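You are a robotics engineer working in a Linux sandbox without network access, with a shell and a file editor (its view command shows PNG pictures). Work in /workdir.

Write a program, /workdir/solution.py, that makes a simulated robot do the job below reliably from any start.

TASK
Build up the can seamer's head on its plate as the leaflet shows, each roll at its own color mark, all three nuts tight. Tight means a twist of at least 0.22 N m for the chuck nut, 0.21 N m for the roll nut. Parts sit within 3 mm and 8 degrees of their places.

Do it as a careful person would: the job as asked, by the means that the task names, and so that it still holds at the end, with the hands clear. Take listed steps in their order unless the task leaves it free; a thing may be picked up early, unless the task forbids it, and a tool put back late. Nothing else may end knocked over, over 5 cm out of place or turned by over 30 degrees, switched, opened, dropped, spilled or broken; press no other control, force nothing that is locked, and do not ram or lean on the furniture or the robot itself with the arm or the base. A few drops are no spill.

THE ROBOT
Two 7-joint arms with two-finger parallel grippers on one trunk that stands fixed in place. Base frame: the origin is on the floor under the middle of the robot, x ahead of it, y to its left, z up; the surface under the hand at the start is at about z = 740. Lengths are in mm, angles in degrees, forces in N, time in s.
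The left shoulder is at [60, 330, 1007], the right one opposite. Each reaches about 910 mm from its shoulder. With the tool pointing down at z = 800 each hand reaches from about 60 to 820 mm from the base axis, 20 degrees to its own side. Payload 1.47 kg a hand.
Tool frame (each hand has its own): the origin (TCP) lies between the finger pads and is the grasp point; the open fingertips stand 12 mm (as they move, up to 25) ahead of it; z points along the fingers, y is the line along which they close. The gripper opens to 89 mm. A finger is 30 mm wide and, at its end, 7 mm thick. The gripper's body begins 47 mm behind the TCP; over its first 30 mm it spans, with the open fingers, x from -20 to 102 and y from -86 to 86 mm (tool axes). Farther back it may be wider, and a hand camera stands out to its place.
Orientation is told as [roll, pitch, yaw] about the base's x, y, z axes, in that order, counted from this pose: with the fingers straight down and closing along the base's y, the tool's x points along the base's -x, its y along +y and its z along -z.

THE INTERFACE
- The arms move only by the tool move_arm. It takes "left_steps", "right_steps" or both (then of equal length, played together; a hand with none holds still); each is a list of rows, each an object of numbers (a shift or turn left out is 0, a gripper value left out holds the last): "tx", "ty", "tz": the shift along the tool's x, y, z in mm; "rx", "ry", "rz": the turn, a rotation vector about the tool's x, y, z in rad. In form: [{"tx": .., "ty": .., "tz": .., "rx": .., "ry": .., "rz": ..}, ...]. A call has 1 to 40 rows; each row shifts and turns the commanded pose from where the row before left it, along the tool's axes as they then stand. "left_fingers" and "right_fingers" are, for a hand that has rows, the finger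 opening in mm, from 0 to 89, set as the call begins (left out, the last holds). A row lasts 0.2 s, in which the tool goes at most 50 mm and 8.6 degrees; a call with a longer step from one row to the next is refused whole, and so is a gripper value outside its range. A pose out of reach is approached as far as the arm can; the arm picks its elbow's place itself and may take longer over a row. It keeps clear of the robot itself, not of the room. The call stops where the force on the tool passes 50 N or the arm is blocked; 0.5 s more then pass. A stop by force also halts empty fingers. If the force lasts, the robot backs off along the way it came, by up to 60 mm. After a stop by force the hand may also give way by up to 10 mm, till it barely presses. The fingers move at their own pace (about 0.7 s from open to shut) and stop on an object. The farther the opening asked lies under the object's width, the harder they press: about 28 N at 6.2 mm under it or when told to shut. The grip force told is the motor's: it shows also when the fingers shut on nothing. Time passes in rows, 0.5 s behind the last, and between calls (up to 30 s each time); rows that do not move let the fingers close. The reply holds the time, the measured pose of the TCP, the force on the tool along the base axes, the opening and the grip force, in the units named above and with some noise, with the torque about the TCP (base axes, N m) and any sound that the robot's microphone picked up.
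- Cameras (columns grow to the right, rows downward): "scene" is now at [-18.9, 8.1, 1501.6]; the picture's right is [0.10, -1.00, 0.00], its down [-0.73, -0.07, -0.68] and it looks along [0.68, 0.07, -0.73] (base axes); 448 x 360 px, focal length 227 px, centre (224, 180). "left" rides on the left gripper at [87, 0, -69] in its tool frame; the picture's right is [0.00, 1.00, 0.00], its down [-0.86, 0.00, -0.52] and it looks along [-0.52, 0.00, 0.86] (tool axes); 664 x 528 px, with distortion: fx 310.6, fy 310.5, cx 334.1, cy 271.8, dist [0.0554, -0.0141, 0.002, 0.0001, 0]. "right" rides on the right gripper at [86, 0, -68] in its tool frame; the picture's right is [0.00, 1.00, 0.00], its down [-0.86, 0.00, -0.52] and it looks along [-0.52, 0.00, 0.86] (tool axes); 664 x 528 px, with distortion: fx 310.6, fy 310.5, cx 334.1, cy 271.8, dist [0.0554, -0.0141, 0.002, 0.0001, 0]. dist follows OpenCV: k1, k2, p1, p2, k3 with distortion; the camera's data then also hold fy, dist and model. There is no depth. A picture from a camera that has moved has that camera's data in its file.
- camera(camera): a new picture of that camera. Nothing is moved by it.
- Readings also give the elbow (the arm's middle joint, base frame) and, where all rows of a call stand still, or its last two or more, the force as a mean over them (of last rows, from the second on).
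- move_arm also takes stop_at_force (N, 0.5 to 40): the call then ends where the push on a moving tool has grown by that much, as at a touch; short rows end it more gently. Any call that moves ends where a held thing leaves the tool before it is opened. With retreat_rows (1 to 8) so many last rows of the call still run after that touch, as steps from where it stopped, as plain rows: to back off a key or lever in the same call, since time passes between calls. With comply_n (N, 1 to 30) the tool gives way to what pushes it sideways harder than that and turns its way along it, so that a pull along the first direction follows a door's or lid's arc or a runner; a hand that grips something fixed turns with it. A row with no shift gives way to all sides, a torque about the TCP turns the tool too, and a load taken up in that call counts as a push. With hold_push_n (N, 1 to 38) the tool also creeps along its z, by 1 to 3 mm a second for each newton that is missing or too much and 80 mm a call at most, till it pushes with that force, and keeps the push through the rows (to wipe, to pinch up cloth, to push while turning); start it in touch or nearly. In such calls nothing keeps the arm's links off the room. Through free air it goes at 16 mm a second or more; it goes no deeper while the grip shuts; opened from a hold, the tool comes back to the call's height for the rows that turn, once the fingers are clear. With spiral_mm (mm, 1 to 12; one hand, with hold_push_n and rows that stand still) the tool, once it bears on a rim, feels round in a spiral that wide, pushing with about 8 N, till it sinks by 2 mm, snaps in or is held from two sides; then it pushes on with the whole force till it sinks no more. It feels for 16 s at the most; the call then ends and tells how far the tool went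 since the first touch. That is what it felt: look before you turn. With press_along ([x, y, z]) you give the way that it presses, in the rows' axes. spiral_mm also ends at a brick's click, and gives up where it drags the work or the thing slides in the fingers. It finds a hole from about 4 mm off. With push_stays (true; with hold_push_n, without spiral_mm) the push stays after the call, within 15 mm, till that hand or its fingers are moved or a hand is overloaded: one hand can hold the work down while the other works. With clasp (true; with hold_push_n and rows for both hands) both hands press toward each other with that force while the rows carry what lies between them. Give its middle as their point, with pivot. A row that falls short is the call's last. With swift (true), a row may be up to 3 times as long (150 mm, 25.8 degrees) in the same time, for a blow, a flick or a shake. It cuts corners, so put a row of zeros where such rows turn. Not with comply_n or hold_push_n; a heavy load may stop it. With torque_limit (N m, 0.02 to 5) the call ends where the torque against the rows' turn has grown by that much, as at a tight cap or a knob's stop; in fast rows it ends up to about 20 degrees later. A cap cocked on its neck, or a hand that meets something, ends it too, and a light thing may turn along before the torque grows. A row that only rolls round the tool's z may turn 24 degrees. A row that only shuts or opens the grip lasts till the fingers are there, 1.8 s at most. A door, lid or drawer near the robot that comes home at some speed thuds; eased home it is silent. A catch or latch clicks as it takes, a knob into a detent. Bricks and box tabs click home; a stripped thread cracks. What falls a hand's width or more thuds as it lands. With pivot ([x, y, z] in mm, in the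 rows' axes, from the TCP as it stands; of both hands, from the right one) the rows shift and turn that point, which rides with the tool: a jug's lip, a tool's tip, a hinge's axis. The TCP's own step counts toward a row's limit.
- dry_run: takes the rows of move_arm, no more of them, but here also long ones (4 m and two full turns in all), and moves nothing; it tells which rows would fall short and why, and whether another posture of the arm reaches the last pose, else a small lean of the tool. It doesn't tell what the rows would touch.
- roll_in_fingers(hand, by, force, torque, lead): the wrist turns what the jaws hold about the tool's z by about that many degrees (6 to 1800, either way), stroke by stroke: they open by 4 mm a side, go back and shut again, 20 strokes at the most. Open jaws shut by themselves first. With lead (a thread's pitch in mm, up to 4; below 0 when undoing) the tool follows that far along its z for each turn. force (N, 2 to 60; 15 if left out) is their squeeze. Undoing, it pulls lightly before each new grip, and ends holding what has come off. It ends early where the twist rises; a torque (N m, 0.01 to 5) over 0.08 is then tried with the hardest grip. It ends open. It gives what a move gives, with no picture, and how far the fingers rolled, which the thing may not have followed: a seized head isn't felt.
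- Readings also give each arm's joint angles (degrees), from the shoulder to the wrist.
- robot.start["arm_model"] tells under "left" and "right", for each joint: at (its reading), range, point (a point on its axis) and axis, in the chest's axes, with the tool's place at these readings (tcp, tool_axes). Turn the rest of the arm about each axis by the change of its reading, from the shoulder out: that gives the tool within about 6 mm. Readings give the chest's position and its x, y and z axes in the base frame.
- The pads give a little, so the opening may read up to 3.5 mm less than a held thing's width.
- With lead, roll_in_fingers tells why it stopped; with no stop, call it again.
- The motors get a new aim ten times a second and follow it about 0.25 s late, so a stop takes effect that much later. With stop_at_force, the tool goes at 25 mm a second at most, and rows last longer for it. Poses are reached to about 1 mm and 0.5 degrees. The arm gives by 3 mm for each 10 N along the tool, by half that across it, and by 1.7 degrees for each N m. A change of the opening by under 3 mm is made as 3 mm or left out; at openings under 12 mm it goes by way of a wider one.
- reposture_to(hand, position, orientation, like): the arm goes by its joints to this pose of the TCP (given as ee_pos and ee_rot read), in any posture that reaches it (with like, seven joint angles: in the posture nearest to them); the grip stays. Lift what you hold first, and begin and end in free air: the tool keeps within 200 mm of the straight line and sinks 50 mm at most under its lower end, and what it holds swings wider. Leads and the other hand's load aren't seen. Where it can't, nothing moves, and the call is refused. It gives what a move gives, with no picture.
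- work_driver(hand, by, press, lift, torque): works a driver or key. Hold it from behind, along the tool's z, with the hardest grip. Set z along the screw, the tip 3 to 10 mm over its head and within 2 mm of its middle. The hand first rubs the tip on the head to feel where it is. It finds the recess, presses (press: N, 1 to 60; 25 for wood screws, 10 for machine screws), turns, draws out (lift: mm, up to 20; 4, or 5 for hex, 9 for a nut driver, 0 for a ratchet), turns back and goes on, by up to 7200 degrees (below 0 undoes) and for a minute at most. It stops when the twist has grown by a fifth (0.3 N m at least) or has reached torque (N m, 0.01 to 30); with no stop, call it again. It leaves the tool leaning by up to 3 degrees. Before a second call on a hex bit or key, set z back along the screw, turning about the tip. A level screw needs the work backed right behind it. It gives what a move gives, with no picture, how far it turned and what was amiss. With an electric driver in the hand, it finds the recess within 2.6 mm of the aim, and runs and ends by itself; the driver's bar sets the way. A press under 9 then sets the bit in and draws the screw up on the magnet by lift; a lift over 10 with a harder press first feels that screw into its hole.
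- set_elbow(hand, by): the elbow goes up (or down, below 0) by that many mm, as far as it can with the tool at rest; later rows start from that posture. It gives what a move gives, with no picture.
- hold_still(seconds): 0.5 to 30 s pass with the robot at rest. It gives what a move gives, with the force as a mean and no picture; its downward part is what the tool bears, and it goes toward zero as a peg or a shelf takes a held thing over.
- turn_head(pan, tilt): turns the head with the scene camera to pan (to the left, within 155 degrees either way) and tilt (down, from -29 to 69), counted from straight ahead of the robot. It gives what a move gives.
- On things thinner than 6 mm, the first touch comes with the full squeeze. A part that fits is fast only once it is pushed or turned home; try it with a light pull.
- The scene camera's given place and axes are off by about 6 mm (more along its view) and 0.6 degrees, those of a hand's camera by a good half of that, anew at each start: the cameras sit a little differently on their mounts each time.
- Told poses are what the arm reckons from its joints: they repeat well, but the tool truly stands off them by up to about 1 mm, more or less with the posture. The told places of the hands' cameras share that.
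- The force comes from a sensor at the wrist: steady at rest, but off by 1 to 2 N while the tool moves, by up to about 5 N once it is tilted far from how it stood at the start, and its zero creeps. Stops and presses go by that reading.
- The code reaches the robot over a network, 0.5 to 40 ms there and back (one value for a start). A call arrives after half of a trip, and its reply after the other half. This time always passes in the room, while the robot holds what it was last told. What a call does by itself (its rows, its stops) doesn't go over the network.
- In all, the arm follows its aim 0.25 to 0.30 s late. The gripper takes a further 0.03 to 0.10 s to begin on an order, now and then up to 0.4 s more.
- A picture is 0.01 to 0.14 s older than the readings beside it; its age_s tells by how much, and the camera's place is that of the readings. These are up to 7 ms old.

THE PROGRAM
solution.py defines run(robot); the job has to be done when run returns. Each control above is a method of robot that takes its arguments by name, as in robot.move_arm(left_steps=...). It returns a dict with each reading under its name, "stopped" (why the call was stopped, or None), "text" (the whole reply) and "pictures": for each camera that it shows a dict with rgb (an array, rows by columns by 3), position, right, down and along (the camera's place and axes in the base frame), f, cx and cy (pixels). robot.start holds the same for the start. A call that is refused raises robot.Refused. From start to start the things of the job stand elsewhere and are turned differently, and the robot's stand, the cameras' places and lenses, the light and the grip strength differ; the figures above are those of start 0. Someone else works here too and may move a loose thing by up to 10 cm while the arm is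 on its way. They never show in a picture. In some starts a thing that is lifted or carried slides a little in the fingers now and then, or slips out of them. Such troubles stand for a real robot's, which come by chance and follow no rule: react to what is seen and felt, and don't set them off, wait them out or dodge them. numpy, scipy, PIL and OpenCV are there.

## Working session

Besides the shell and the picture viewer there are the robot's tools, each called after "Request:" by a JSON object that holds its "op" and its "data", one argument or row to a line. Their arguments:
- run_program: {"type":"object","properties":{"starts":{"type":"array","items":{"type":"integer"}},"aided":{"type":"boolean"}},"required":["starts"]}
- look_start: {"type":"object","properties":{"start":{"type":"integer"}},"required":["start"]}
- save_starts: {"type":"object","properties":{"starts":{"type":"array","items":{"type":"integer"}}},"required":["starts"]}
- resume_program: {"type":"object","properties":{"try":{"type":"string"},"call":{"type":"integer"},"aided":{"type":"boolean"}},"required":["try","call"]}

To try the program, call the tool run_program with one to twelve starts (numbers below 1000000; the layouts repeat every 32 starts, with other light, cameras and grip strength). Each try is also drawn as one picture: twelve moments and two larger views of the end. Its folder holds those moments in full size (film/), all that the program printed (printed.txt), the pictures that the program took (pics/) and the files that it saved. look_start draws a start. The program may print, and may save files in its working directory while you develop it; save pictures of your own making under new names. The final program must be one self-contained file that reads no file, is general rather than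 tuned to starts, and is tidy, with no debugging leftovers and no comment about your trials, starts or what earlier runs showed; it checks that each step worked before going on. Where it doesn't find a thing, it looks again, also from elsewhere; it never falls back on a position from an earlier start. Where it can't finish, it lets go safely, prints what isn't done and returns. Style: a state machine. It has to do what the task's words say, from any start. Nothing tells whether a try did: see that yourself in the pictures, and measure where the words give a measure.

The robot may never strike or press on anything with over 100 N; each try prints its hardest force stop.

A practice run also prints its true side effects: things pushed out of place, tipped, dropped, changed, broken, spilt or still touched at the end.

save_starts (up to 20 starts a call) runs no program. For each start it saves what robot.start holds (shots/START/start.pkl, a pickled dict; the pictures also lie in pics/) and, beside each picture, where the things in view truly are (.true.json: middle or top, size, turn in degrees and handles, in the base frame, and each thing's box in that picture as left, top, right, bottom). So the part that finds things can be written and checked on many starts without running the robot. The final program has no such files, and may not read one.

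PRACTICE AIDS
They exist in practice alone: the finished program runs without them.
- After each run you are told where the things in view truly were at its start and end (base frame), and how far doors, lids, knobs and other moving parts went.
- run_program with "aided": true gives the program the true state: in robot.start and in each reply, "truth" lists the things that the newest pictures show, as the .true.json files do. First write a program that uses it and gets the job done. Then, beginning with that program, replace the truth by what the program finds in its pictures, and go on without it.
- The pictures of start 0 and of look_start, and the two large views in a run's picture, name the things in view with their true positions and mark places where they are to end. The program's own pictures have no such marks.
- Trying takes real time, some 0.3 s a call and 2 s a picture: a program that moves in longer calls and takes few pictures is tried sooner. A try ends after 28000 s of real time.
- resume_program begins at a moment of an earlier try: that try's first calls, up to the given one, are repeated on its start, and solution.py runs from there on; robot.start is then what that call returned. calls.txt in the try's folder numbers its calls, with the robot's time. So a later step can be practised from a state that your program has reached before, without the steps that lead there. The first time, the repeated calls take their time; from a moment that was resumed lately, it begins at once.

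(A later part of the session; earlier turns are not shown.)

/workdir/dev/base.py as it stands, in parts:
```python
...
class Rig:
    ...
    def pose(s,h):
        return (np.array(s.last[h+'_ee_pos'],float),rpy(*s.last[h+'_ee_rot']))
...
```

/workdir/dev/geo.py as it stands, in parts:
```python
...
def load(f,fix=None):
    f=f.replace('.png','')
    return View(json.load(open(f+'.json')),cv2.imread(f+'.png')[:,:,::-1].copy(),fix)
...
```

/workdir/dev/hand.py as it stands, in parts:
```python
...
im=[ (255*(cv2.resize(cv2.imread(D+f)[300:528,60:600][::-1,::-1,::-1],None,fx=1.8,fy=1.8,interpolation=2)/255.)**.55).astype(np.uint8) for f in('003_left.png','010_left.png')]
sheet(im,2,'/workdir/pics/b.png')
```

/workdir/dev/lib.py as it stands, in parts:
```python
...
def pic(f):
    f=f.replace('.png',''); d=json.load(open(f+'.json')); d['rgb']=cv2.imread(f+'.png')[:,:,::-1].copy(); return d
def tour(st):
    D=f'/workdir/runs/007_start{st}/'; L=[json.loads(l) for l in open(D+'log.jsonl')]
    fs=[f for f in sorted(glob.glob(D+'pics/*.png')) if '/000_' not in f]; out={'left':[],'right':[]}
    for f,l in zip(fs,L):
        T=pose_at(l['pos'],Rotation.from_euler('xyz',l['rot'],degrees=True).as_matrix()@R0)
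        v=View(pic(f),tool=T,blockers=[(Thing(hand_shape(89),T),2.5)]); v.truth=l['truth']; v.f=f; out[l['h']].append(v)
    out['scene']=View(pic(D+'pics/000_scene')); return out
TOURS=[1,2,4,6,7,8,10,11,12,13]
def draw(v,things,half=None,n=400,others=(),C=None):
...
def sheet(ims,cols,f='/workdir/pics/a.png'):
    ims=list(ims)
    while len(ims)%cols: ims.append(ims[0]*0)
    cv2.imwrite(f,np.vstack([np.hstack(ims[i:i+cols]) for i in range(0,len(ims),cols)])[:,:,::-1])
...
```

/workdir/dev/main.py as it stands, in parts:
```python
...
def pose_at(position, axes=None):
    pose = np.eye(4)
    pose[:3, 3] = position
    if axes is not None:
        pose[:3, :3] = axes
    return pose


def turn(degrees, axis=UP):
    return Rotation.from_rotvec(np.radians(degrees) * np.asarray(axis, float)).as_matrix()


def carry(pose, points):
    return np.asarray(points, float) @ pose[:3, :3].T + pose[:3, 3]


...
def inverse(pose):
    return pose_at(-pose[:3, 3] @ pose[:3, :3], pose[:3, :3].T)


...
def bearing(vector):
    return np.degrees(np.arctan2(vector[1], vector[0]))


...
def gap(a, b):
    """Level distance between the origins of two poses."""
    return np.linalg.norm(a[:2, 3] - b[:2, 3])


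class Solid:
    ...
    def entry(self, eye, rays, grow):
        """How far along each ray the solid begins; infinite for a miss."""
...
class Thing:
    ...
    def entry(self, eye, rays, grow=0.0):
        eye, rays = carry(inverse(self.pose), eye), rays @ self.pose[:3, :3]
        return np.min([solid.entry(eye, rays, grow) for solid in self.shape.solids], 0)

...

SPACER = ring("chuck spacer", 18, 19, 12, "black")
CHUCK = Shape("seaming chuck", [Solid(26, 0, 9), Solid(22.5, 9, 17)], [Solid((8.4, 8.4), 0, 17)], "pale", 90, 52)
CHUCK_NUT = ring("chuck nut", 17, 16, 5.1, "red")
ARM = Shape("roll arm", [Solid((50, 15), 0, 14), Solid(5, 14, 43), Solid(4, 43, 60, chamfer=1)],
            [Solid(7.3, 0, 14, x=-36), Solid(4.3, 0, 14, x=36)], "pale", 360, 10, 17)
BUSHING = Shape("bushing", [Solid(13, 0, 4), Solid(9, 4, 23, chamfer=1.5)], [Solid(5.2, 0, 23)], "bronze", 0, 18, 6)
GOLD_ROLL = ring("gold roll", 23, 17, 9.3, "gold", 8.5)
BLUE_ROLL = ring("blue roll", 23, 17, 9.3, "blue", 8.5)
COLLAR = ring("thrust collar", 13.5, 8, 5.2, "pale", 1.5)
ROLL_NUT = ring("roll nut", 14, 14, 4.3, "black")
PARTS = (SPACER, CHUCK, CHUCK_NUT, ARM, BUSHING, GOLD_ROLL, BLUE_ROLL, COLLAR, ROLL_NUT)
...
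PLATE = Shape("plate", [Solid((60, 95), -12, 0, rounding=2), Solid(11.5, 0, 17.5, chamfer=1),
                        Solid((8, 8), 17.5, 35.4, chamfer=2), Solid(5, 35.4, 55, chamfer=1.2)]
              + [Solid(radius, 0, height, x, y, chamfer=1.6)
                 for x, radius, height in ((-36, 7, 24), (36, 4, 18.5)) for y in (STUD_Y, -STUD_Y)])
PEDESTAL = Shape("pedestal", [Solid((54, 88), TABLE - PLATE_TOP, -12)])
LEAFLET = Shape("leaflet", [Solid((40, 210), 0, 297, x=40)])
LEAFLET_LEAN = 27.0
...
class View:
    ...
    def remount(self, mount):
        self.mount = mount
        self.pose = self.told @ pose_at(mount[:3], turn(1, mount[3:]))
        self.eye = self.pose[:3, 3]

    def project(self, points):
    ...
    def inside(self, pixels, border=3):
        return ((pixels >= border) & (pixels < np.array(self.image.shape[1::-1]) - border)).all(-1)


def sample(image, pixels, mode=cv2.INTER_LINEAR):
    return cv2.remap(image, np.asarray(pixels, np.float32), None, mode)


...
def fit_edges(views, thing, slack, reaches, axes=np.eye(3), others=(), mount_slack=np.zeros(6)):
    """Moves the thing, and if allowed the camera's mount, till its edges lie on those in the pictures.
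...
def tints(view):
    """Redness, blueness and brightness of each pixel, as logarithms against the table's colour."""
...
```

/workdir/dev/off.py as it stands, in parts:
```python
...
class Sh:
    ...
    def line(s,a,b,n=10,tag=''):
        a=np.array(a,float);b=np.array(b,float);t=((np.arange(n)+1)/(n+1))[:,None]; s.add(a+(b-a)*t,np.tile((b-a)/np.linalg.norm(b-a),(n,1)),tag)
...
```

View /workdir/pics/a.png

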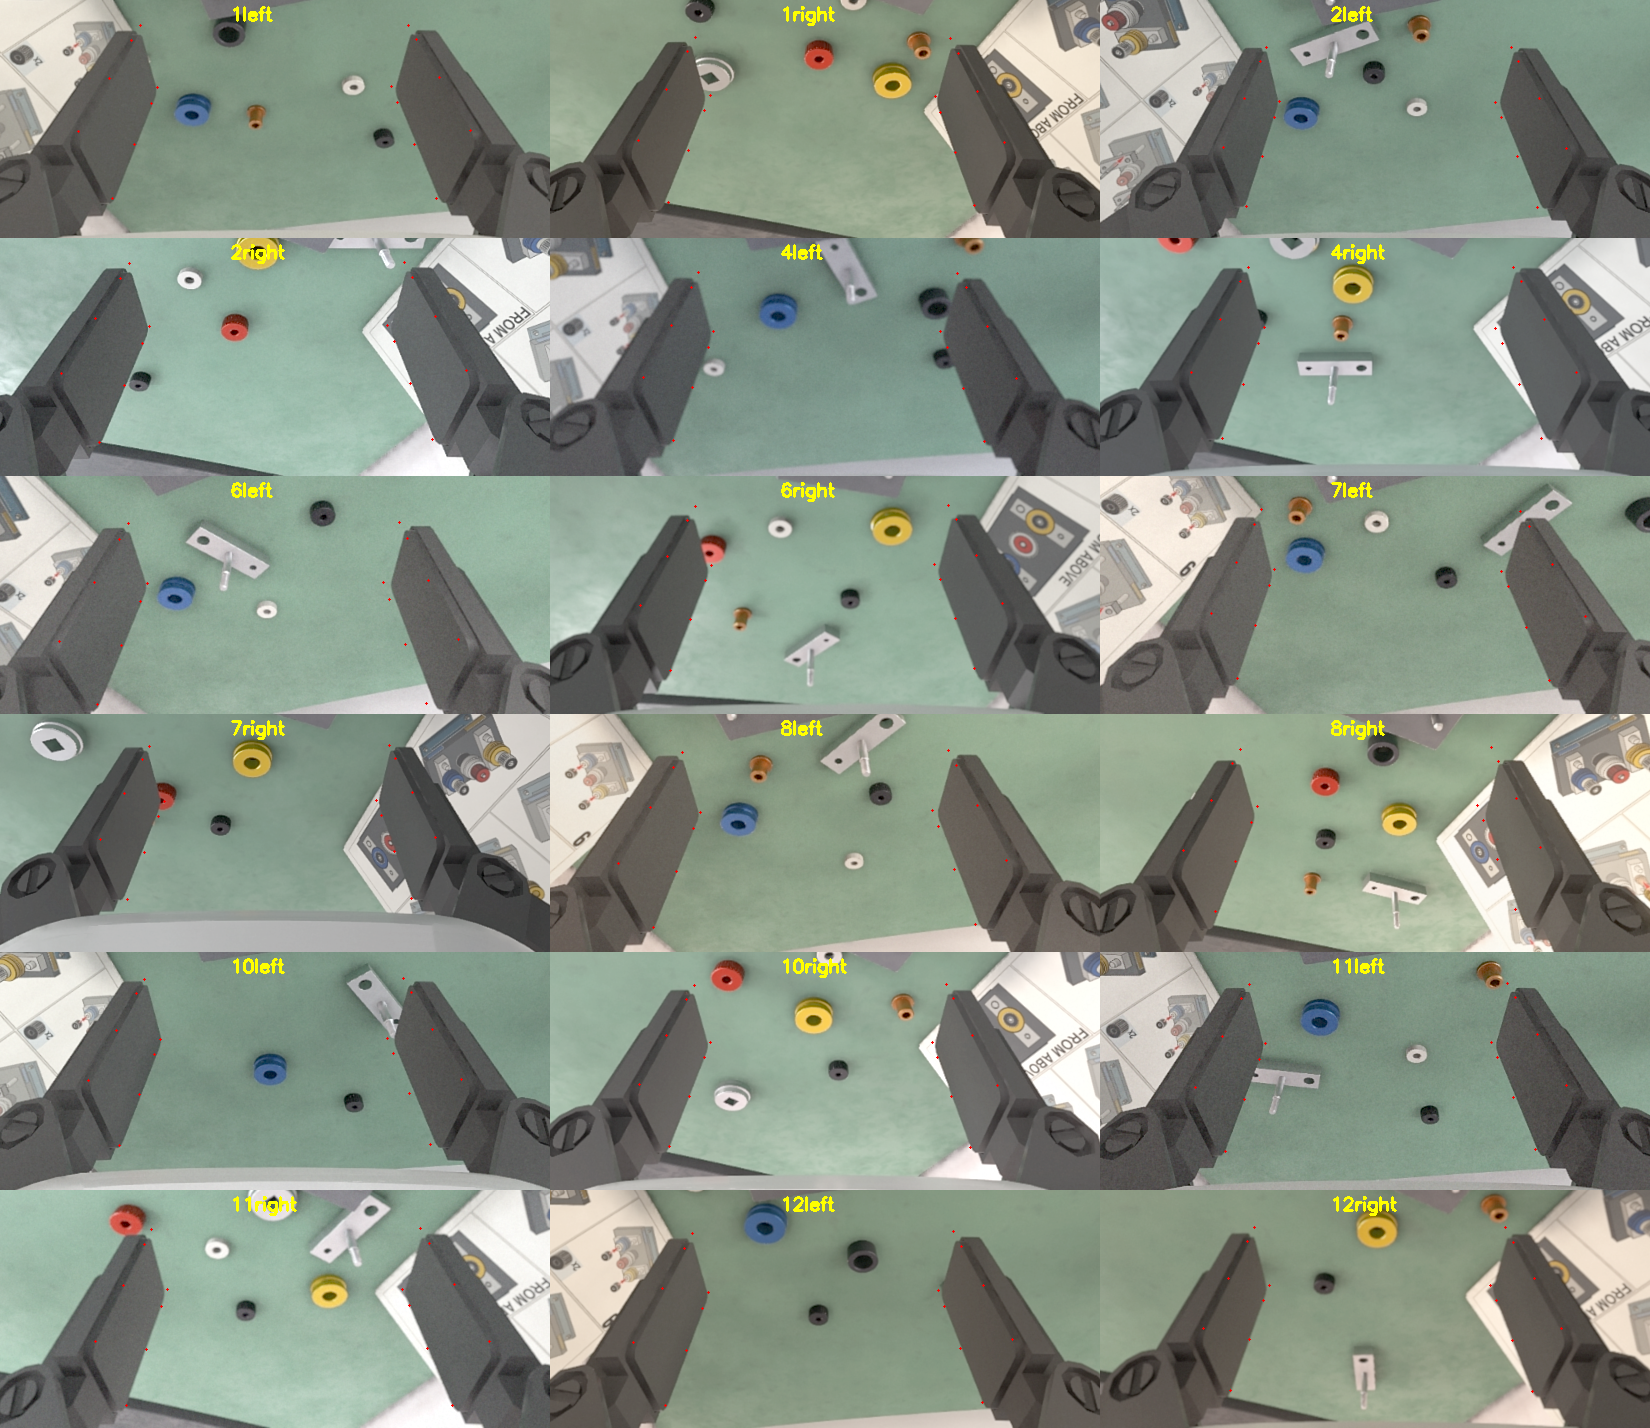

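```bash
cd /workdir/dev; cat > t2.py <<'E'
from lib import *
import pickle
cal=pickle.load(open('cal.pkl','rb')); ims=[]
for st,h in[(7,'right'),(8,'right'),(1,'left'),(2,'left')]:
    t=tour(st)
    for v in t[h]:
        told=inverse(v.tool)@v.told; v.remount(cal[st,h][0])
        e=lambda M: np.degrees(Rotation.from_matrix(np.array([[0,1,0],[-.8572,0,-.515],[-.515,0,.8572]])@M[:3,:3]).as_rotvec())
        q=Thing(PLATE,cal[st,h][1]); s=fit_edges([v],q,[5,5,5,2,2,2],(6,4,3,2,1.5,1.5))
        print(st,h,'told',told[:3,3],e(told),'age',pic(v.f).get('age_s'),'plate',q.pose[:3,3],np.degrees(Rotation.from_matrix(q.pose[:3,:3]).as_rotvec()),round(s,2))
        if st==8: ims.append(draw(v,[Thing(PLATE,cal[st,h][1])],125,600))
sheet(ims[:6],3)
E
python t2.py; cat ../runs/007_start8/pics/*_right.json | head -40 | tr -d '\n ' | cut -c1-900; echo; grep right ../runs/007_start8/printed.txt | cut -c1-200
```

```text
7 right told [ 85.01   0.05 -65.04] [-0.19  0.03  0.11] age 0.104 plate [639.13  10.29 784.93] [-0.33  0.06 -0.42] 0.71
7 right told [ 84.87   0.31 -64.78] [-0.21  0.04  0.06] age 0.102 plate [639.66  10.65 783.73] [ 0.01 -0.15 -0.23] 0.72
7 right told [ 84.96  -0.53 -64.8 ] [-0.11  0.09  0.09] age 0.095 plate [640.1   10.22 782.87] [-0.08 -0.21 -0.26] 0.76
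7 right told [ 84.39  -0.61 -65.49] [0.01 0.02 0.02] age 0.088 plate [639.63  10.54 783.87] [-0.04  0.02 -0.15] 0.79
7 right told [ 83.86   0.05 -64.9 ] [-0.09 -0.12 -0.  ] age 0.091 plate [639.68  10.43 783.75] [ 0.06  0.01 -0.19] 0.8
7 right told [ 83.88   0.71 -65.09] [-0.2  -0.1  -0.02] age 0.085 plate [639.95  10.85 784.78] [ 0.16 -0.04 -0.21] 0.78
7 right told [ 84.54   0.62 -65.2 ] [-0.21  0.07  0.02] age 0.089 plate [640.04   8.   787.82] [ 0.35 -0.35 -0.38] 0.74
7 right told [ 84.35   0.59 -65.2 ] [-0.22  0.06  0.03] age 0.111 plate [639.     7.64 788.54] [-0.08 -0.51 -0.31] 0.78
8 right told [ 86.77  -0.56 -68.6 ] [-0.23 -0.01  0.03] age 0.041 plate [638.65  56.01 785.36] [-1.08 -0.03 -0.84] 0.72
8 right told [ 86.76  -0.51 -68.85] [-0.26 -0.01  0.07] age 0.027 plate [638.95  56.53 784.1 ] [-0.76  0.33 -0.85] 0.73
8 right told [ 86.31   0.01 -68.55] [-0.21  0.06  0.11] age 0.026 plate [639.74  55.92 784.34] [-0.46  0.58 -0.79] 0.8
8 right told [ 85.98   0.21 -69.08] [-0.07  0.07 -0.01] age 0.048 plate [638.69  55.52 783.  ] [-0.17  0.53 -0.67] 0.83
8 right told [ 86.86   0.58 -68.85] [-0.02 -0.1   0.  ] age 0.024 plate [639.56  55.98 783.45] [ 0.17  0.13 -0.78] 0.8
8 right told [ 87.15  -0.09 -68.85] [-0.14 -0.09 -0.02] age 0.046 plate [640.16  55.94 784.62] [-0.29  0.09 -0.82] 0.78
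8 right told [ 87.    -0.45 -69.  ] [-0.22 -0.04 -0.04] age 0.045 plate [642.19  52.66 786.51] [-0.11  0.09 -0.72] 0.73
8 right told [ 87.2   -0.21 -68.85] [-0.25 -0.05 -0.02] age 0.042 plate [640.87  53.16 785.4 ] [ 0.01  0.75 -0.19] 0.76
1 left told [ 86.84   1.34 -69.47] [-0.12 -0.08 -0.04] age 0.113 plate [688.46  60.44 784.47] [-0.14  0.07  0.21] 0.65
1 left told [ 86.78   1.36 -69.69] [-0.09 -0.06 -0.01] age 0.106 plate [688.99  60.42 783.79] [-0.22  0.33  0.  ] 0.72
1 left told [ 85.44   0.36 -69.7 ] [-0.01  0.01  0.03] age 0.106 plate [689.74  60.79 783.48] [ 0.15 -0.08  0.08] 0.75
1 left told [ 85.71  -0.97 -69.82] [-0.07  0.1   0.1 ] age 0.082 plate [689.46  60.53 783.8 ] [-0.1  -0.03  0.01] 0.75
1 left told [ 87.13  -1.46 -69.95] [-0.15  0.08  0.02] age 0.105 plate [689.48  60.55 784.  ] [-0.16  0.14  0.04] 0.77
1 left told [ 87.95  -0.03 -69.7 ] [-0.28 -0.01 -0.06] age 0.105 plate [689.76  60.03 783.9 ] [-0.29 -0.03  0.01] 0.77
1 left told [ 87.54   0.82 -69.82] [-0.2  -0.07 -0.01] age 0.096 plate [689.22  62.48 786.82] [ 0.18 -0.28  0.09] 0.81
1 left told [ 87.57   0.3  -69.95] [-0.2  -0.05 -0.07] age 0.097 plate [688.31  61.6  787.58] [-0.06 -0.86  0.44] 0.74
2 left told [ 87.15  -0.99 -70.37] [-0.11 -0.18  0.03] age 0.019 plate [639.73  58.68 785.08] [-0.29  0.02 -0.01] 0.73
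2 left told [ 87.48  -0.88 -69.99] [-0.16 -0.12  0.02] age 0.039 plate [640.    58.98 784.49] [-0.02 -0.01 -0.02] 0.74
2 left told [ 88.01   0.43 -69.95] [-0.07 -0.09  0.15] age 0.017 plate [640.21  59.14 783.59] [ 0.06 -0.01  0.  ] 0.75
2 left told [ 87.02   0.88 -69.9 ] [-0.09 -0.02  0.16] age 0.038 plate [640.34  59.14 783.72] [-0.03 -0.43 -0.06] 0.76
2 left told [ 85.53   0.56 -69.9 ] [-0.13 -0.04  0.15] age 0.016 plate [640.63  58.94 783.15] [ 0.24 -1.57 -0.15] 0.7
2 left told [ 85.87  -0.37 -70.  ] [-0.2 -0.1  0.1] age 0.037 plate [640.34  58.89 783.64] [ 0.01 -0.36 -0.08] 0.75
2 left told [ 86.46  -1.32 -69.84] [-0.24 -0.06  0.04] age 0.025 plate [640.85  58.88 783.55] [-0.19 -0.99  0.74] 0.7
2 left told [ 86.38  -0.87 -70.  ] [-0.19 -0.07  0.1 ] age 0.035 plate [639.44  61.04 786.03] [ 0.59 -0.41  0.37] 0.78
{"position":[458.7,-315.6,1093.3],"right":[-0.0017,1.0,-0.0038],"down":[0.8542,0.0035,0.52],"along":[0.52,-0.0024,-0.8542],"f":310.6,"cx":334.1,"cy":271.8,"fy":310.5,"dist":[0.0554,-0.0141,0.002,0.0001,0],"model":"radial","age_s":0.046}{"position":[455.0,-53.8,1054.7],"right":[0.0621,0.9981,0.0035],"down":[0.6235,-0.0416,0.7807],"along":[0.7793,-0.0463,-0.6249],"f":310.6,"cx":334.1,"cy":271.8,"fy":310.5,"dist":[0.0554,-0.0141,0.002,0.0001,0],"model":"radial","age_s":0.041}{"position":[501.2,48.8,1006.4],"right":[-0.001,1.0,0.0023],"down":[0.7743,-0.0007,0.6328],"along":[0.6328,0.0024,-0.7743],"f":310.6,"cx":334.1,"cy":271.8,"fy":310.5,"dist":[0.0554,-0.0141,0.002,0.0001,0],"model":"radial","age_s":0.027}{"position":[551.2,121.6,1019.2],"right":[0.903,0.4295,0.002],"down":[0.3669,-0.7737,0.5166],"along":[0.2234,-0.4658,-0.8562],"f":310.6,"cx":334.1,"cy":271.8,"fy":310.5,"dist":[0.0554,-0.

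right [ 330. -450. 1020.] 320 0 t 2.8 err [-0.4 -0.4 -0.5] slack 309 [37.0, -54.2, -41.4, 138.0, -32.6, 88.6, -105.4] [-90.0, -487.0, 1210.0]  []
right [ 560.  -60. 1020.] 328 -20 t 30.9 err [-0.1  0.4  0.1] slack 168 [76.8, 7.6, -46.9, 107.7, -7.2, 50.6, -141.8] [114.0, -267.2, 1293.0]  []
right [597.  49. 950.] 325 -8 t 32.6 err [0.  0.1 0.3] slack 67 [60.9, 38.0, -35.7, 75.0, 18.4, 66.5, -153.9] [191.0, -158.1, 1212.0]  []
right [589.  44. 950.] 260 0 t 35.4 err [-0.2  0.1  0.5] slack 47 [61.2, 45.0, -44.7, 65.6, 30.4, 80.5, -94.8] [205.0, -142.9, 1188.0]  []
right [589.  44. 950.] 195 8 t 38.1 err [-0.3 -0.1  0.9] slack 82 [71.6, 41.9, -55.3, 79.2, 39.5, 70.0, -36.4] [170.1, -137.0, 1204.9]  []
right [589.  44. 950.] 130 0 t 40.9 err [0.1 0.  0. ] slack 47 [68.3, 53.0, -63.2, 64.4, 45.7, 86.3, 29.2] [194.9, -117.0, 1164.9]  []
right [589.  44. 950.] 60 0 t 43.9 err [-0.3  0.1  0.7] slack 47 [70.3, 56.9, -70.6, 63.7, 52.3, 89.6, 97.3] [192.9, -106.9, 1153.1]  []
right [ 640. -330. 1000.] 40 -10 t 46.8 err [-0.4  0.   0.8] slack 125 [56.7, 46.8, -87.2, 91.6, 56.6, 83.9, 106.8] [221.9, -178.8, 1206.0]  []
right [ 480. -250. 1000.] 40 0 t 48.8 err [-0.1 -0.4  0.7] slack 223 [97.3, 51.2, -111.7, 117.4, 46.4, 88.2, 102.2] [81.0, -109.0, 1206.2]  []
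right [ 330. -450. 1020.] 180 0 t 54.5 err [ 0.1 -0.3 -0.3] slack 309 [121.7, 41.5, -154.2, 139.9, 17.1, 78.9, -17.8] [-4.1, -182.8, 1258.0]  []
```

View /workdir/pics/a.png

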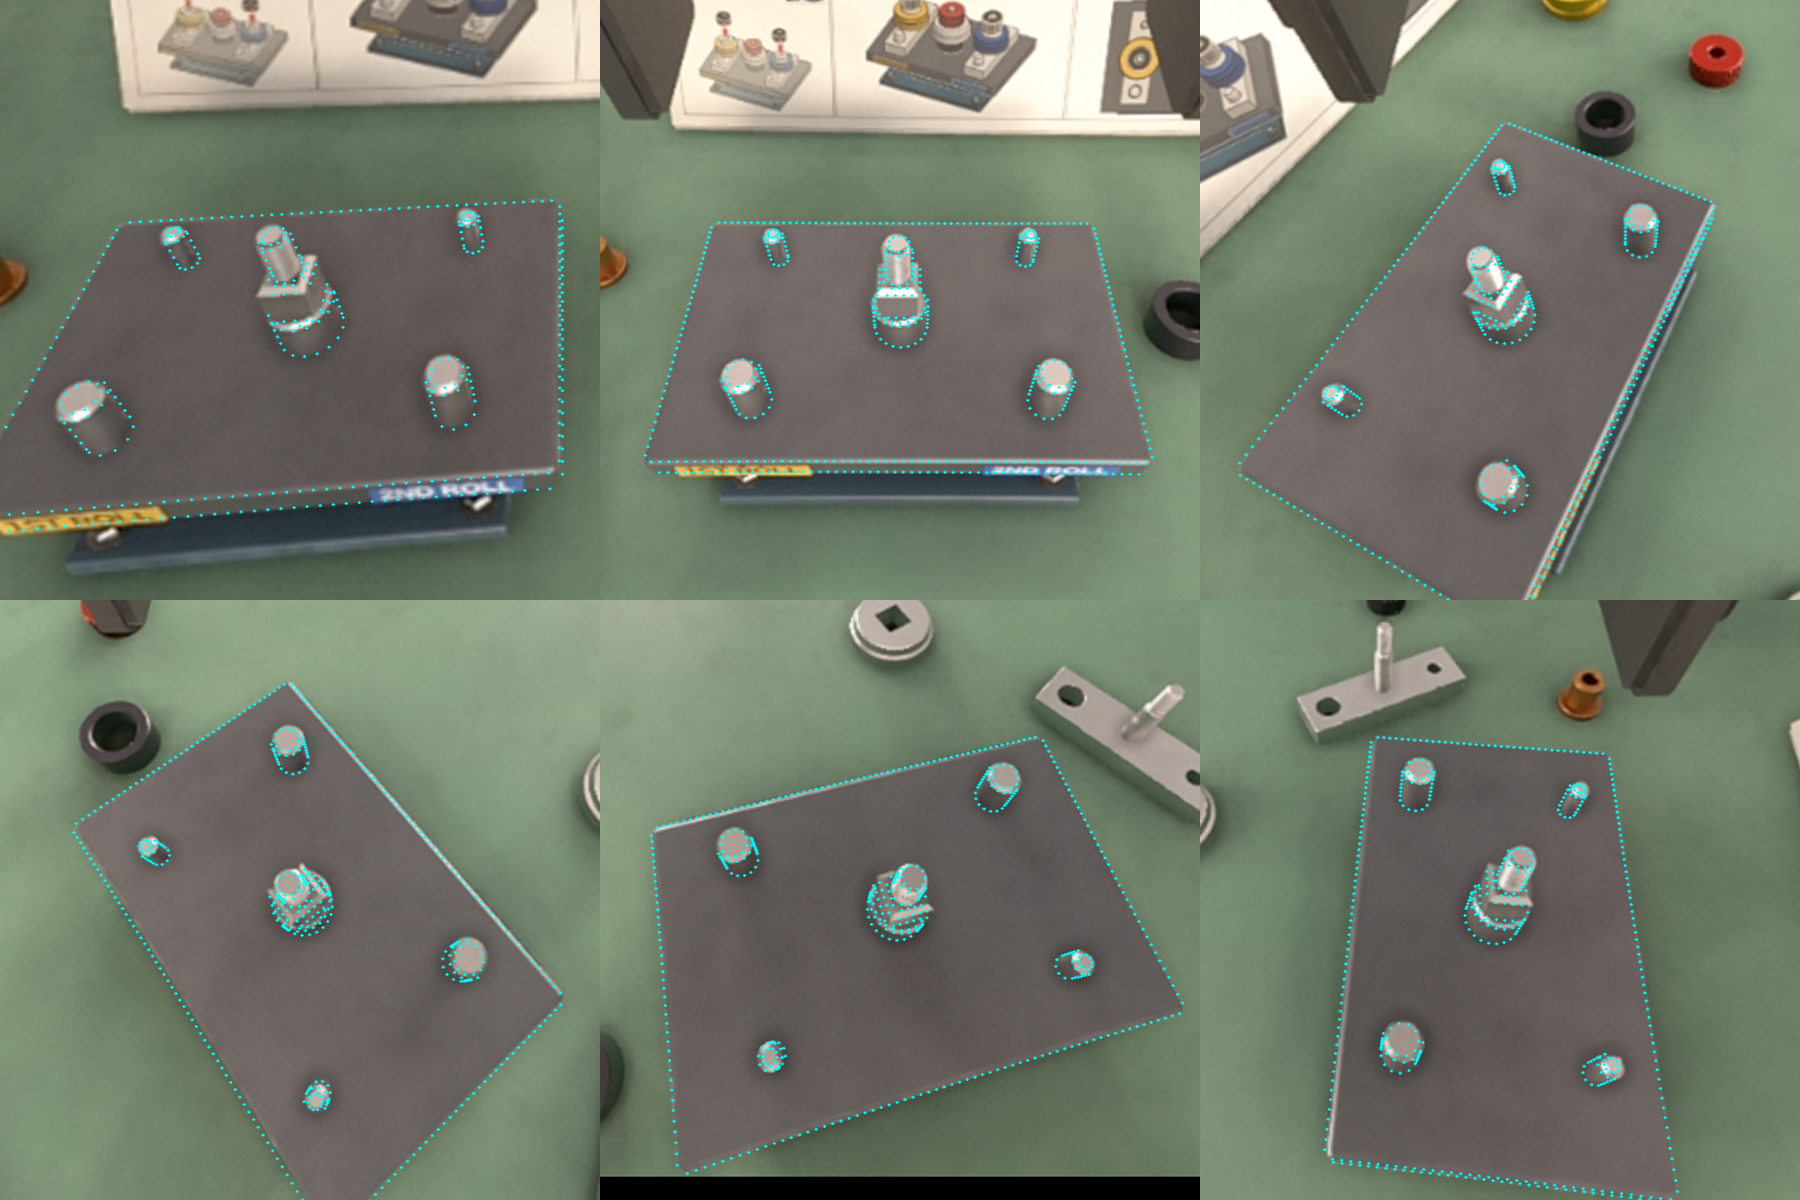

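```bash
cd /workdir/dev; cat > t3.py <<'E'
from lib import *
import pickle
cal=pickle.load(open('cal.pkl','rb'))
for mode in('told','tool'):
  A=[]
  for st in TOURS:
    t=tour(st)
    for h in('left','right'):
        vs=t[h] if (st,h)!=(6,'right') else t[h][1:]
        if mode=='tool':
            M=inverse(vs[0].tool)@vs[0].told
            for v in vs: v.told=v.tool@M
        for v in vs: v.remount(cal[st,h][0])
        p=Thing(PLATE,cal[st,h][1]); ms=np.array([6,6,6,.6,.6,.6])
        s=fit_edges(vs,p,[3,3,3,0,0,1],(6,5,3,2,2,1.5,1.5),mount_slack=ms)
        loc=[]
        for v in vs:
            q=Thing(PLATE,p.pose); fit_edges([v],q,[2,2,0,0,0,0],(2,1.5)); loc.append(gap(q.pose,p.pose))
        e=(p.pose[:3,3]-[640,10,784]+25)%50-25; A.append([*e,bearing(p.pose[:,0]),s,np.mean(loc)])
        print(mode,st,h,e,round(bearing(p.pose[:,0]),2),'sup %.2f'%s,np.array(loc))
  print(np.mean(A,0),np.std(A,0))
E
python t3.py
```

```text
told 1 left [-0.39  0.41 -3.25] 0.04 sup 0.71 [0.26 0.18 0.25 0.32 0.2  0.32 0.21 0.18]
told 1 right [-0.91 -0.93 -3.1 ] -0.13 sup 0.71 [0.09 0.41 0.12 0.16 0.13 0.29 0.73 0.65]
told 2 left [ 0.2  -0.99  0.14] -0.0 sup 0.73 [0.46 0.09 0.08 0.11 0.08 0.1  0.25 0.37]
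told 2 right [ 1.28 -0.77  0.51] -0.02 sup 0.73 [0.06 0.06 0.11 0.15 0.31 0.16 0.62 0.71]
told 4 left [0.31 0.82 1.05] 0.04 sup 0.59 [0.2  0.08 0.19 0.06 0.19 0.11 0.29 0.82]
told 4 right [-0.68  0.92 -1.35] 0.03 sup 0.70 [0.11 0.2  0.07 0.04 0.04 0.18 0.31 0.12]
told 6 left [-0.99 -0.37 -0.63] 0.09 sup 0.71 [0.05 0.28 0.06 0.19 0.09 0.23 0.04 0.09]
told 6 right [-1.09 -0.69 -1.4 ] -0.08 sup 0.66 [0.19 0.15 0.05 0.1  0.1  0.53 0.53]
told 7 left [ 0.64  0.98 -0.25] 0.15 sup 0.70 [0.06 0.22 0.21 0.14 0.25 0.09 0.25 0.09]
told 7 right [-0.25  0.63 -1.36] -0.05 sup 0.71 [0.31 0.04 0.14 0.15 0.22 0.46 0.17 0.05]
told 8 left [-0.03 -0.28 -0.95] -0.04 sup 0.72 [0.17 0.35 0.19 0.1  0.14 0.35 0.43 0.23]
told 8 right [-0.33 -3.5  -5.53] -0.12 sup 0.70 [0.34 0.33 0.13 0.17 0.22 0.34 0.1  1.14]
told 10 left [-0.65  0.24 -0.6 ] 0.03 sup 0.76 [0.24 0.06 0.13 0.03 0.17 0.13 0.12 0.25]
told 10 right [-0.41 -0.66 -2.05] -0.06 sup 0.72 [0.01 0.35 0.46 0.13 0.11 0.33 0.33 0.48]
told 11 left [-0.23  0.51 -2.57] 0.06 sup 0.75 [0.5  0.06 0.12 0.09 0.09 0.05 0.31 0.49]
told 11 right [ 0.15 -0.84 -0.29] -0.04 sup 0.67 [0.38 0.36 0.1  0.09 0.05 0.23 0.99 0.47]
told 12 left [ 0.06  0.61 -1.6 ] 0.0 sup 0.71 [0.04 0.13 0.13 0.09 0.1  0.24 0.09 0.36]
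told 12 right [-0.91 -0.55 -1.51] -0.11 sup 0.63 [0.21 0.28 0.12 0.16 0.08 0.37 0.53 1.06]
told 13 left [-0.52  0.8  -1.52] 0.12 sup 0.64 [0.04 0.48 0.26 0.27 0.3  0.25 0.37 0.45]
told 13 right [-0.06 -0.89 -1.39] -0.11 sup 0.71 [0.29 0.02 0.04 0.04 0.01 0.1  0.17 0.59]
[-0.24 -0.23 -1.38 -0.01  0.7   0.23] [0.57 1.02 1.43 0.08 0.04 0.07]
tool 1 left [-0.15 -0.47 -2.6 ] -0.01 sup 0.72 [0.17 0.14 0.28 0.27 0.15 0.11 0.17 0.1 ]
tool 1 right [ 0.09 -0.26 -2.07] -0.13 sup 0.72 [0.1  0.37 0.08 0.07 0.03 0.2  0.73 0.38]
tool 2 left [ 0.8   0.28 -0.48] 0.14 sup 0.73 [0.21 0.19 0.31 0.07 0.16 0.19 0.45 0.41]
tool 2 right [0.54 0.03 0.44] -0.04 sup 0.74 [0.26 0.03 0.23 0.12 0.14 0.14 0.61 0.53]
tool 4 left [-0.34 -0.29  0.42] 0.09 sup 0.60 [0.19 0.1  0.25 0.15 0.05 0.02 0.25 0.46]
tool 4 right [-0.16 -0.03 -0.68] 0.01 sup 0.69 [0.31 0.32 0.03 0.09 0.03 0.33 0.29 0.34]
tool 6 left [ 0.35 -0.24 -1.51] 0.07 sup 0.71 [0.35 0.38 0.2  0.06 0.06 0.05 0.28 0.3 ]
tool 6 right [-1.13 -0.01 -1.55] -0.16 sup 0.66 [0.16 0.1  0.15 0.17 0.08 0.36 0.51]
tool 7 left [-0.05 -0.17 -1.35] 0.11 sup 0.72 [0.19 0.1  0.17 0.09 0.16 0.09 0.21 0.2 ]
tool 7 right [-0.03  0.07 -2.46] 0.07 sup 0.73 [0.03 0.09 0.16 0.09 0.12 0.26 0.2  0.32]
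tool 8 left [ 0.25 -0.4  -1.14] -0.03 sup 0.73 [0.06 0.41 0.13 0.13 0.11 0.38 0.45 0.15]
tool 8 right [-0.92 -3.07 -4.13] -0.09 sup 0.70 [0.43 0.32 0.01 0.1  0.18 0.47 0.23 1.07]
tool 10 left [ 0.38 -0.01 -1.48] -0.06 sup 0.76 [0.13 0.04 0.18 0.16 0.01 0.08 0.07 0.34]
tool 10 right [-0.12 -0.11 -0.86] -0.11 sup 0.73 [0.22 0.34 0.13 0.08 0.04 0.03 0.24 0.46]
tool 11 left [ 0.28  0.38 -2.24] 0.08 sup 0.76 [0.24 0.15 0.11 0.06 0.1  0.19 0.23 0.23]
tool 11 right [ 0.2  -0.22  0.43] -0.04 sup 0.67 [0.63 0.36 0.17 0.11 0.08 0.15 1.19 0.43]
tool 12 left [ 0.23 -0.31 -1.21] -0.04 sup 0.70 [0.07 0.12 0.32 0.15 0.17 0.16 0.17 0.39]
tool 12 right [-0.23 -0.2  -0.55] -0.08 sup 0.63 [0.09 0.15 0.07 0.1  0.07 0.36 0.72 0.65]
tool 13 left [ 0.13 -0.12 -1.79] 0.1 sup 0.62 [0.13 0.72 0.12 0.4  0.36 0.25 0.3  0.4 ]
tool 13 right [ 1.   -0.78 -2.07] -0.09 sup 0.71 [0.24 0.14 0.11 0.06 0.03 0.1  0.08 0.7 ]
[ 0.06 -0.3  -1.34 -0.01  0.7   0.22] [0.49 0.68 1.1  0.09 0.04 0.07]
```

```bash
cd /workdir; grep -v '^right' runs/007_start8/printed.txt | cut -c1-200; python - <<'E'
import pickle
for s in (0,8):
    d=pickle.load(open(f'/workdir/shots/{s}/start.pkl','rb'))
    print({k:v for k,v in d.items() if 'chest' in k or 'head' in k})
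print(d['arm_model']['left'])
E
```

```text
[613.  61.]
left [ 560.   60. 1020.] 32 -20 t 4.9 err [ 0.1  0.3 -0.4] slack 168 [43.9, 5.7, -12.2, 107.1, -13.2, 51.8, -137.6] [125.0, 282.0, 1293.2]  []
left [595.  70. 950.] 35 -8 t 6.3 err [-0.3  0.3  0.2] slack 126 [37.6, 20.1, -11.9, 96.0, -0.5, 57.6, -144.0] [185.0, 248.2, 1264.1]  []
left [586.  74. 950.] 100 0 t 9.0 err [-0.2  0.2 -0.3] slack 106 [42.8, 24.2, -20.8, 89.5, 9.0, 67.9, -85.7] [194.0, 231.9, 1253.9]  []
left [586.  74. 950.] 165 8 t 11.8 err [-0.1  0.2  0.6] slack 140 [52.0, 19.6, -30.8, 99.6, 14.9, 56.6, -24.9] [168.0, 236.2, 1268.0]  []
left [586.  74. 950.] 230 0 t 14.5 err [0.3 0.2 0.1] slack 106 [57.7, 28.4, -40.6, 88.9, 19.4, 69.8, 37.9] [182.0, 201.0, 1246.0]  []
left [586.  74. 950.] 300 0 t 17.5 err [0.5 0.1 0. ] slack 106 [65.8, 33.1, -52.8, 88.2, 27.2, 72.3, 103.2] [174.1, 177.0, 1235.2]  []
left [ 640.  330. 1000.] 320 -10 t 19.8 err [ 0.  -0.2  0. ] slack 125 [50.1, 28.5, -66.3, 93.6, 36.3, 71.1, 117.1] [198.8, 239.0, 1253.9]  []
left [ 480.  250. 1000.] 320 0 t 21.8 err [0.4 0.3 0.2] slack 223 [117.2, 24.4, -115.9, 120.4, 22.9, 72.2, 121.0] [56.1, 218.9, 1282.9]  []
left [ 330.  450. 1020.] 180 0 t 27.6 err [-0.2  0.3 -1.3] slack 309 [127.4, 39.7, -158.4, 140.1, 14.1, 78.0, -14.7] [-16.1, 199.2, 1263.9]  []
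{'chest position': [0.1, -0.1, 1007.0], 'chest axes': [[1.0, -0.0002, 0.0], [0.0002, 1.0, 0.0], [0.0, 0.0, 1.0]], 'head pan, tilt': [5.6, 47.2]}
{'chest position': [-0.2, -0.1, 1007.0], 'chest axes': [[1.0, -0.0002, 0.0], [0.0002, 1.0, 0.0], [0.0, 0.0, 1.0]], 'head pan, tilt': [3.0, 48.6]}
{'at': [48.96, -14.31, -10.1, 107.96, -2.5, 86.1, -140.67], 'range': [[-175.0, 175.0], [-116.0, 118.0], [-175.0, 175.0], [-3.0, 181.0], [-175.0, 175.0], [-95.0, 178.0], [-175.0, 175.0]], 'point': [[60.0, 330.0, 0.0], [60.0, 330.0, 0.0], [12.4, 384.6, 283.9], [52.3, 352.9, 296.7], [322.8, 135.6, 350.9], [322.8, 135.6, 350.9], [381.6, 87.4, 253.9]], 'axis': [[0.0, 0.0, -1.0], [0.7542, 0.6566, 0.0], [0.1623, -0.1864, -0.969], [0.6309, 0.7746, -0.0434], [-0.7718, 0.6324, 0.0673], [0.6338, 0.7735, 0.0001], [-0.0006, 0.0003, 1.0]], 'slides': [False, False, False, False, False, False, False], 'tcp': [381.7, 87.4, 104.1], 'tool_axes': [[-1.0, -0.0001, -0.0006], [-0.0001, 1.0, -0.0003], [0.0006, -0.0003, -1.0]]}
```

View /workdir/runs/007_start8/film.png

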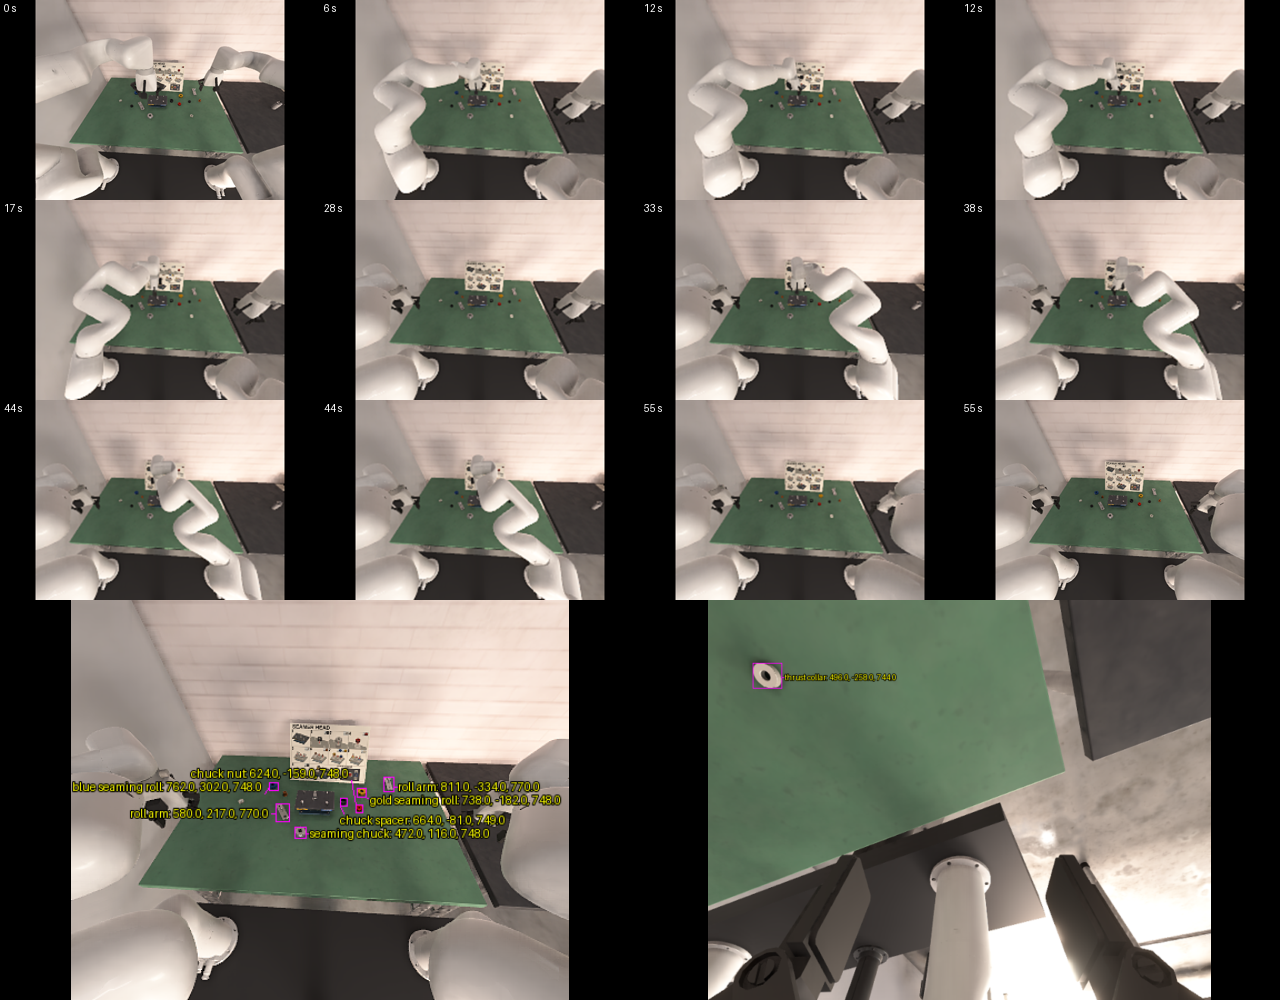

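```bash
cd /workdir/dev; cat >> lib.py <<'E'
NAME={'chuck spacer':SPACER,'seaming chuck':CHUCK,'chuck nut':CHUCK_NUT,'roll arm':ARM,'bronze bushing':BUSHING,'gold seaming roll':GOLD_ROLL,'blue seaming roll':BLUE_ROLL,'thrust collar':COLLAR,'roll nut':ROLL_NUT}
import pickle
def truths(ts):
    out=[]
    for t in ts:
        if t['name'] in NAME:
            s=NAME[t['name']]; p=pose_at([*t['centre'][:2],t['foot_top_z'][0]],turn(t['yaw']+90))
            if not any(gap(p,o.pose)<3 and o.shape is s for o in out): out.append(Thing(s,p))
    return out
def caltour(st):
    t=tour(st); cal=pickle.load(open('/workdir/dev/cal2.pkl','rb'))
    if st==6: t['right']=t['right'][1:]
    for h in('left','right'):
        for v in t[h]: v.told=v.tool@cal[st,h][2]; v.remount(cal[st,h][0])
    ts=[x for h in('left','right') for v in t[h] for x in (v.truth or [])]
    lf=[x for x in ts if x['name']=='leaflet'][0]; R=turn(lf['yaw']+90)
    t['leaflet']=Thing(LEAFLET,pose_at([*(np.array(lf['centre'])-R[:,0]*96.5)[:2],740],R@turn(LEAFLET_LEAN,[0,1,0])))
    t['parts']=truths(ts); t['plate']=Thing(PLATE,cal[st,'left'][1]); return t
E
cat > t4.py <<'E'
from lib import *
cal=pickle.load(open('cal.pkl','rb')); c2={}
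for st in TOURS:
    t=tour(st)
    for h in('left','right'):
        vs=t[h] if (st,h)!=(6,'right') else t[h][1:]
        M=inverse(vs[0].tool)@vs[0].told
        for v in vs: v.told=v.tool@M; v.remount(cal[st,h][0])
        p=Thing(PLATE,cal[st,h][1]); fit_edges(vs,p,[3,3,0,0,0,1],(6,5,3,2,2,1.5,1.5),mount_slack=np.array([6,6,6,.6,.6,.6])); c2[st,h]=vs[0].mount,p.pose,M
pickle.dump(c2,open('cal2.pkl','wb'))
S={}; ims=[]
for st in TOURS:
    t=caltour(st); print(st,len(t['parts']),end='; ')
    for v in t['left']+t['right']:
        T=np.dstack(tints(v)); bl=v.blockers+[(t['plate'],3),(Thing(PEDESTAL,t['plate'].pose),5),(t['leaflet'],5)]
        def add(nm,P,bl):
            uv=v.project(P); ok=v.inside(uv)&(np.linalg.norm(P-v.eye,axis=1)<520)
            for b,m in bl: ok&=b.entry(v.eye,P-v.eye,m)>1
            if ok.mean()>.9 or nm in('table','plate','paper') and ok.any():
                x=sample(T,uv[ok][None])[0]; S.setdefault(nm,[]).extend(x if nm in('table','plate','paper') else [np.median(x,0)])
        for p in t['parts']:
            s=p.shape; top=s.solids[0] if s is ARM else s.solids[-1]; a=np.arange(16)*np.pi/8
            r=(top.half[0]-top.chamfer+s.holes[0].half[0])/2
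            P=np.array([[x,y,14] for x in(-22,-15,15,22) for y in(-9,9)]) if s is ARM else np.c_[r*np.cos(a),r*np.sin(a),s.height+0*a]
            add(s.name,carry(p.pose,P),bl)
        P=np.c_[np.random.uniform(320,850,300),np.random.uniform(-450,450,300)+t['plate'].pose[1,3],np.full(300,740)]
        add('table',P,bl+[(p,4) for p in t['parts']])
        add('plate',carry(t['plate'].pose,[[x,y,0] for x in(-50,-25,25,50) for y in(-85,-30,30,85)]),v.blockers)
        add('paper',carry(t['leaflet'].pose,[[0,y,8] for y in range(-200,200,20)]),v.blockers)
    if st in(1,7,8): ims+=[draw(v,[t['leaflet']],300,600,C=carry(t['leaflet'].pose,[0,0,100])) for v in(t['left'][0],t['left'][6])]
print()
for k,x in S.items():
    x=np.array(x); q=np.percentile(x,[.3,3,50,97,99.7],axis=0).T; print('%-14s'%k,len(x),'red',q[0],'blue',q[1],'bright',q[2])
im=np.full((900,1800,3),255,np.uint8); col={'table':(0,160,0),'plate':(120,120,160),'paper':(200,200,120),'chuck spacer':(0,0,0),'roll nut':(70,0,70),'seaming chuck':(0,200,200),'roll arm':(0,120,120),'thrust collar':(255,0,255),'chuck nut':(255,0,0),'bushing':(180,90,0),'gold roll':(230,200,0),'blue roll':(0,0,255)}
for k in col:
    for r,b,g in S[k]:
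        cv2.circle(im,(int(250+r*250),int(450-b*250)),1 if k in('table','plate','paper') else 2,col[k],-1); cv2.circle(im,(int(1150+r*250),int(400-g*250)),1 if k in('table','plate','paper') else 2,col[k],-1)
for i in np.arange(-.5,2.6,.5):
    for x0 in(250,1150): cv2.line(im,(int(x0+i*250),0),(int(x0+i*250),900),(200,200,200)); cv2.putText(im,str(i),(int(x0+i*250),15),0,.5,(0,0,0))
for i in np.arange(-2,2,.5):
    for x0,y0 in((0,450),(900,400)): cv2.line(im,(x0,int(y0-i*250)),(x0+900,int(y0-i*250)),(200,200,200)); cv2.putText(im,str(i),(x0,int(y0-i*250)),0,.5,(0,0,0))
sheet([im],1); sheet([cv2.resize(i,(450,450)) for i in ims],3,'/workdir/pics/b.png')
E
python t4.py
```

```text
1 13; 2 13; 4 13; 6 13; 7 13; 8 13; 10 13; 11 13; 12 13; 13 13; 
chuck spacer   88 red [0.21 0.23 0.27 0.31 0.32] blue [0.17 0.19 0.26 0.28 0.3 ] bright [-0.93 -0.89 -0.75 -0.36 -0.06]
roll arm       129 red [0.24 0.25 0.29 0.32 0.34] blue [0.16 0.17 0.19 0.21 0.21] bright [0.25 0.31 0.44 0.66 0.99]
bushing        172 red [0.53 0.61 0.72 0.77 0.79] blue [-0.44 -0.43 -0.35 -0.23 -0.15] bright [-0.42 -0.36 -0.19  0.04  0.13]
gold roll      82 red [0.45 0.49 0.54 0.56 0.56] blue [-1.37 -1.36 -1.22 -0.96 -0.81] bright [-0.31 -0.24  0.01  0.23  0.26]
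thrust collar  149 red [0.25 0.27 0.29 0.32 0.32] blue [0.12 0.13 0.14 0.15 0.16] bright [0.3  0.52 0.67 0.79 0.87]
chuck nut      69 red [1.06 1.32 1.75 1.84 1.85] blue [-0.23 -0.22 -0.12  0.08  0.1 ] bright [-0.96 -0.94 -0.6  -0.07  0.23]
roll nut       103 red [0.25 0.26 0.31 0.34 0.36] blue [0.18 0.19 0.25 0.28 0.29] bright [-1.23 -1.19 -1.   -0.65 -0.63]
table          14396 red [-0.05 -0.03 -0.    0.07  0.12] blue [-0.03 -0.02 -0.    0.05  0.09] bright [-0.51 -0.26  0.01  0.26  0.39]
plate          2284 red [0.23 0.24 0.28 0.31 0.32] blue [0.18 0.21 0.23 0.25 0.26] bright [-0.46 -0.41 -0.27 -0.08  0.5 ]
paper          1440 red [0.19 0.25 0.28 0.3  0.31] blue [0.1  0.11 0.13 0.15 0.23] bright [0.2  0.28 0.55 0.84 0.93]
blue roll      57 red [-0.33 -0.33 -0.27 -0.14 -0.11] blue [0.69 0.7  0.74 0.77 0.78] bright [-0.48 -0.46 -0.31 -0.18 -0.12]
seaming chuck  75 red [0.24 0.25 0.28 0.32 0.33] blue [0.16 0.17 0.19 0.21 0.23] bright [0.21 0.27 0.47 0.76 0.84]
```

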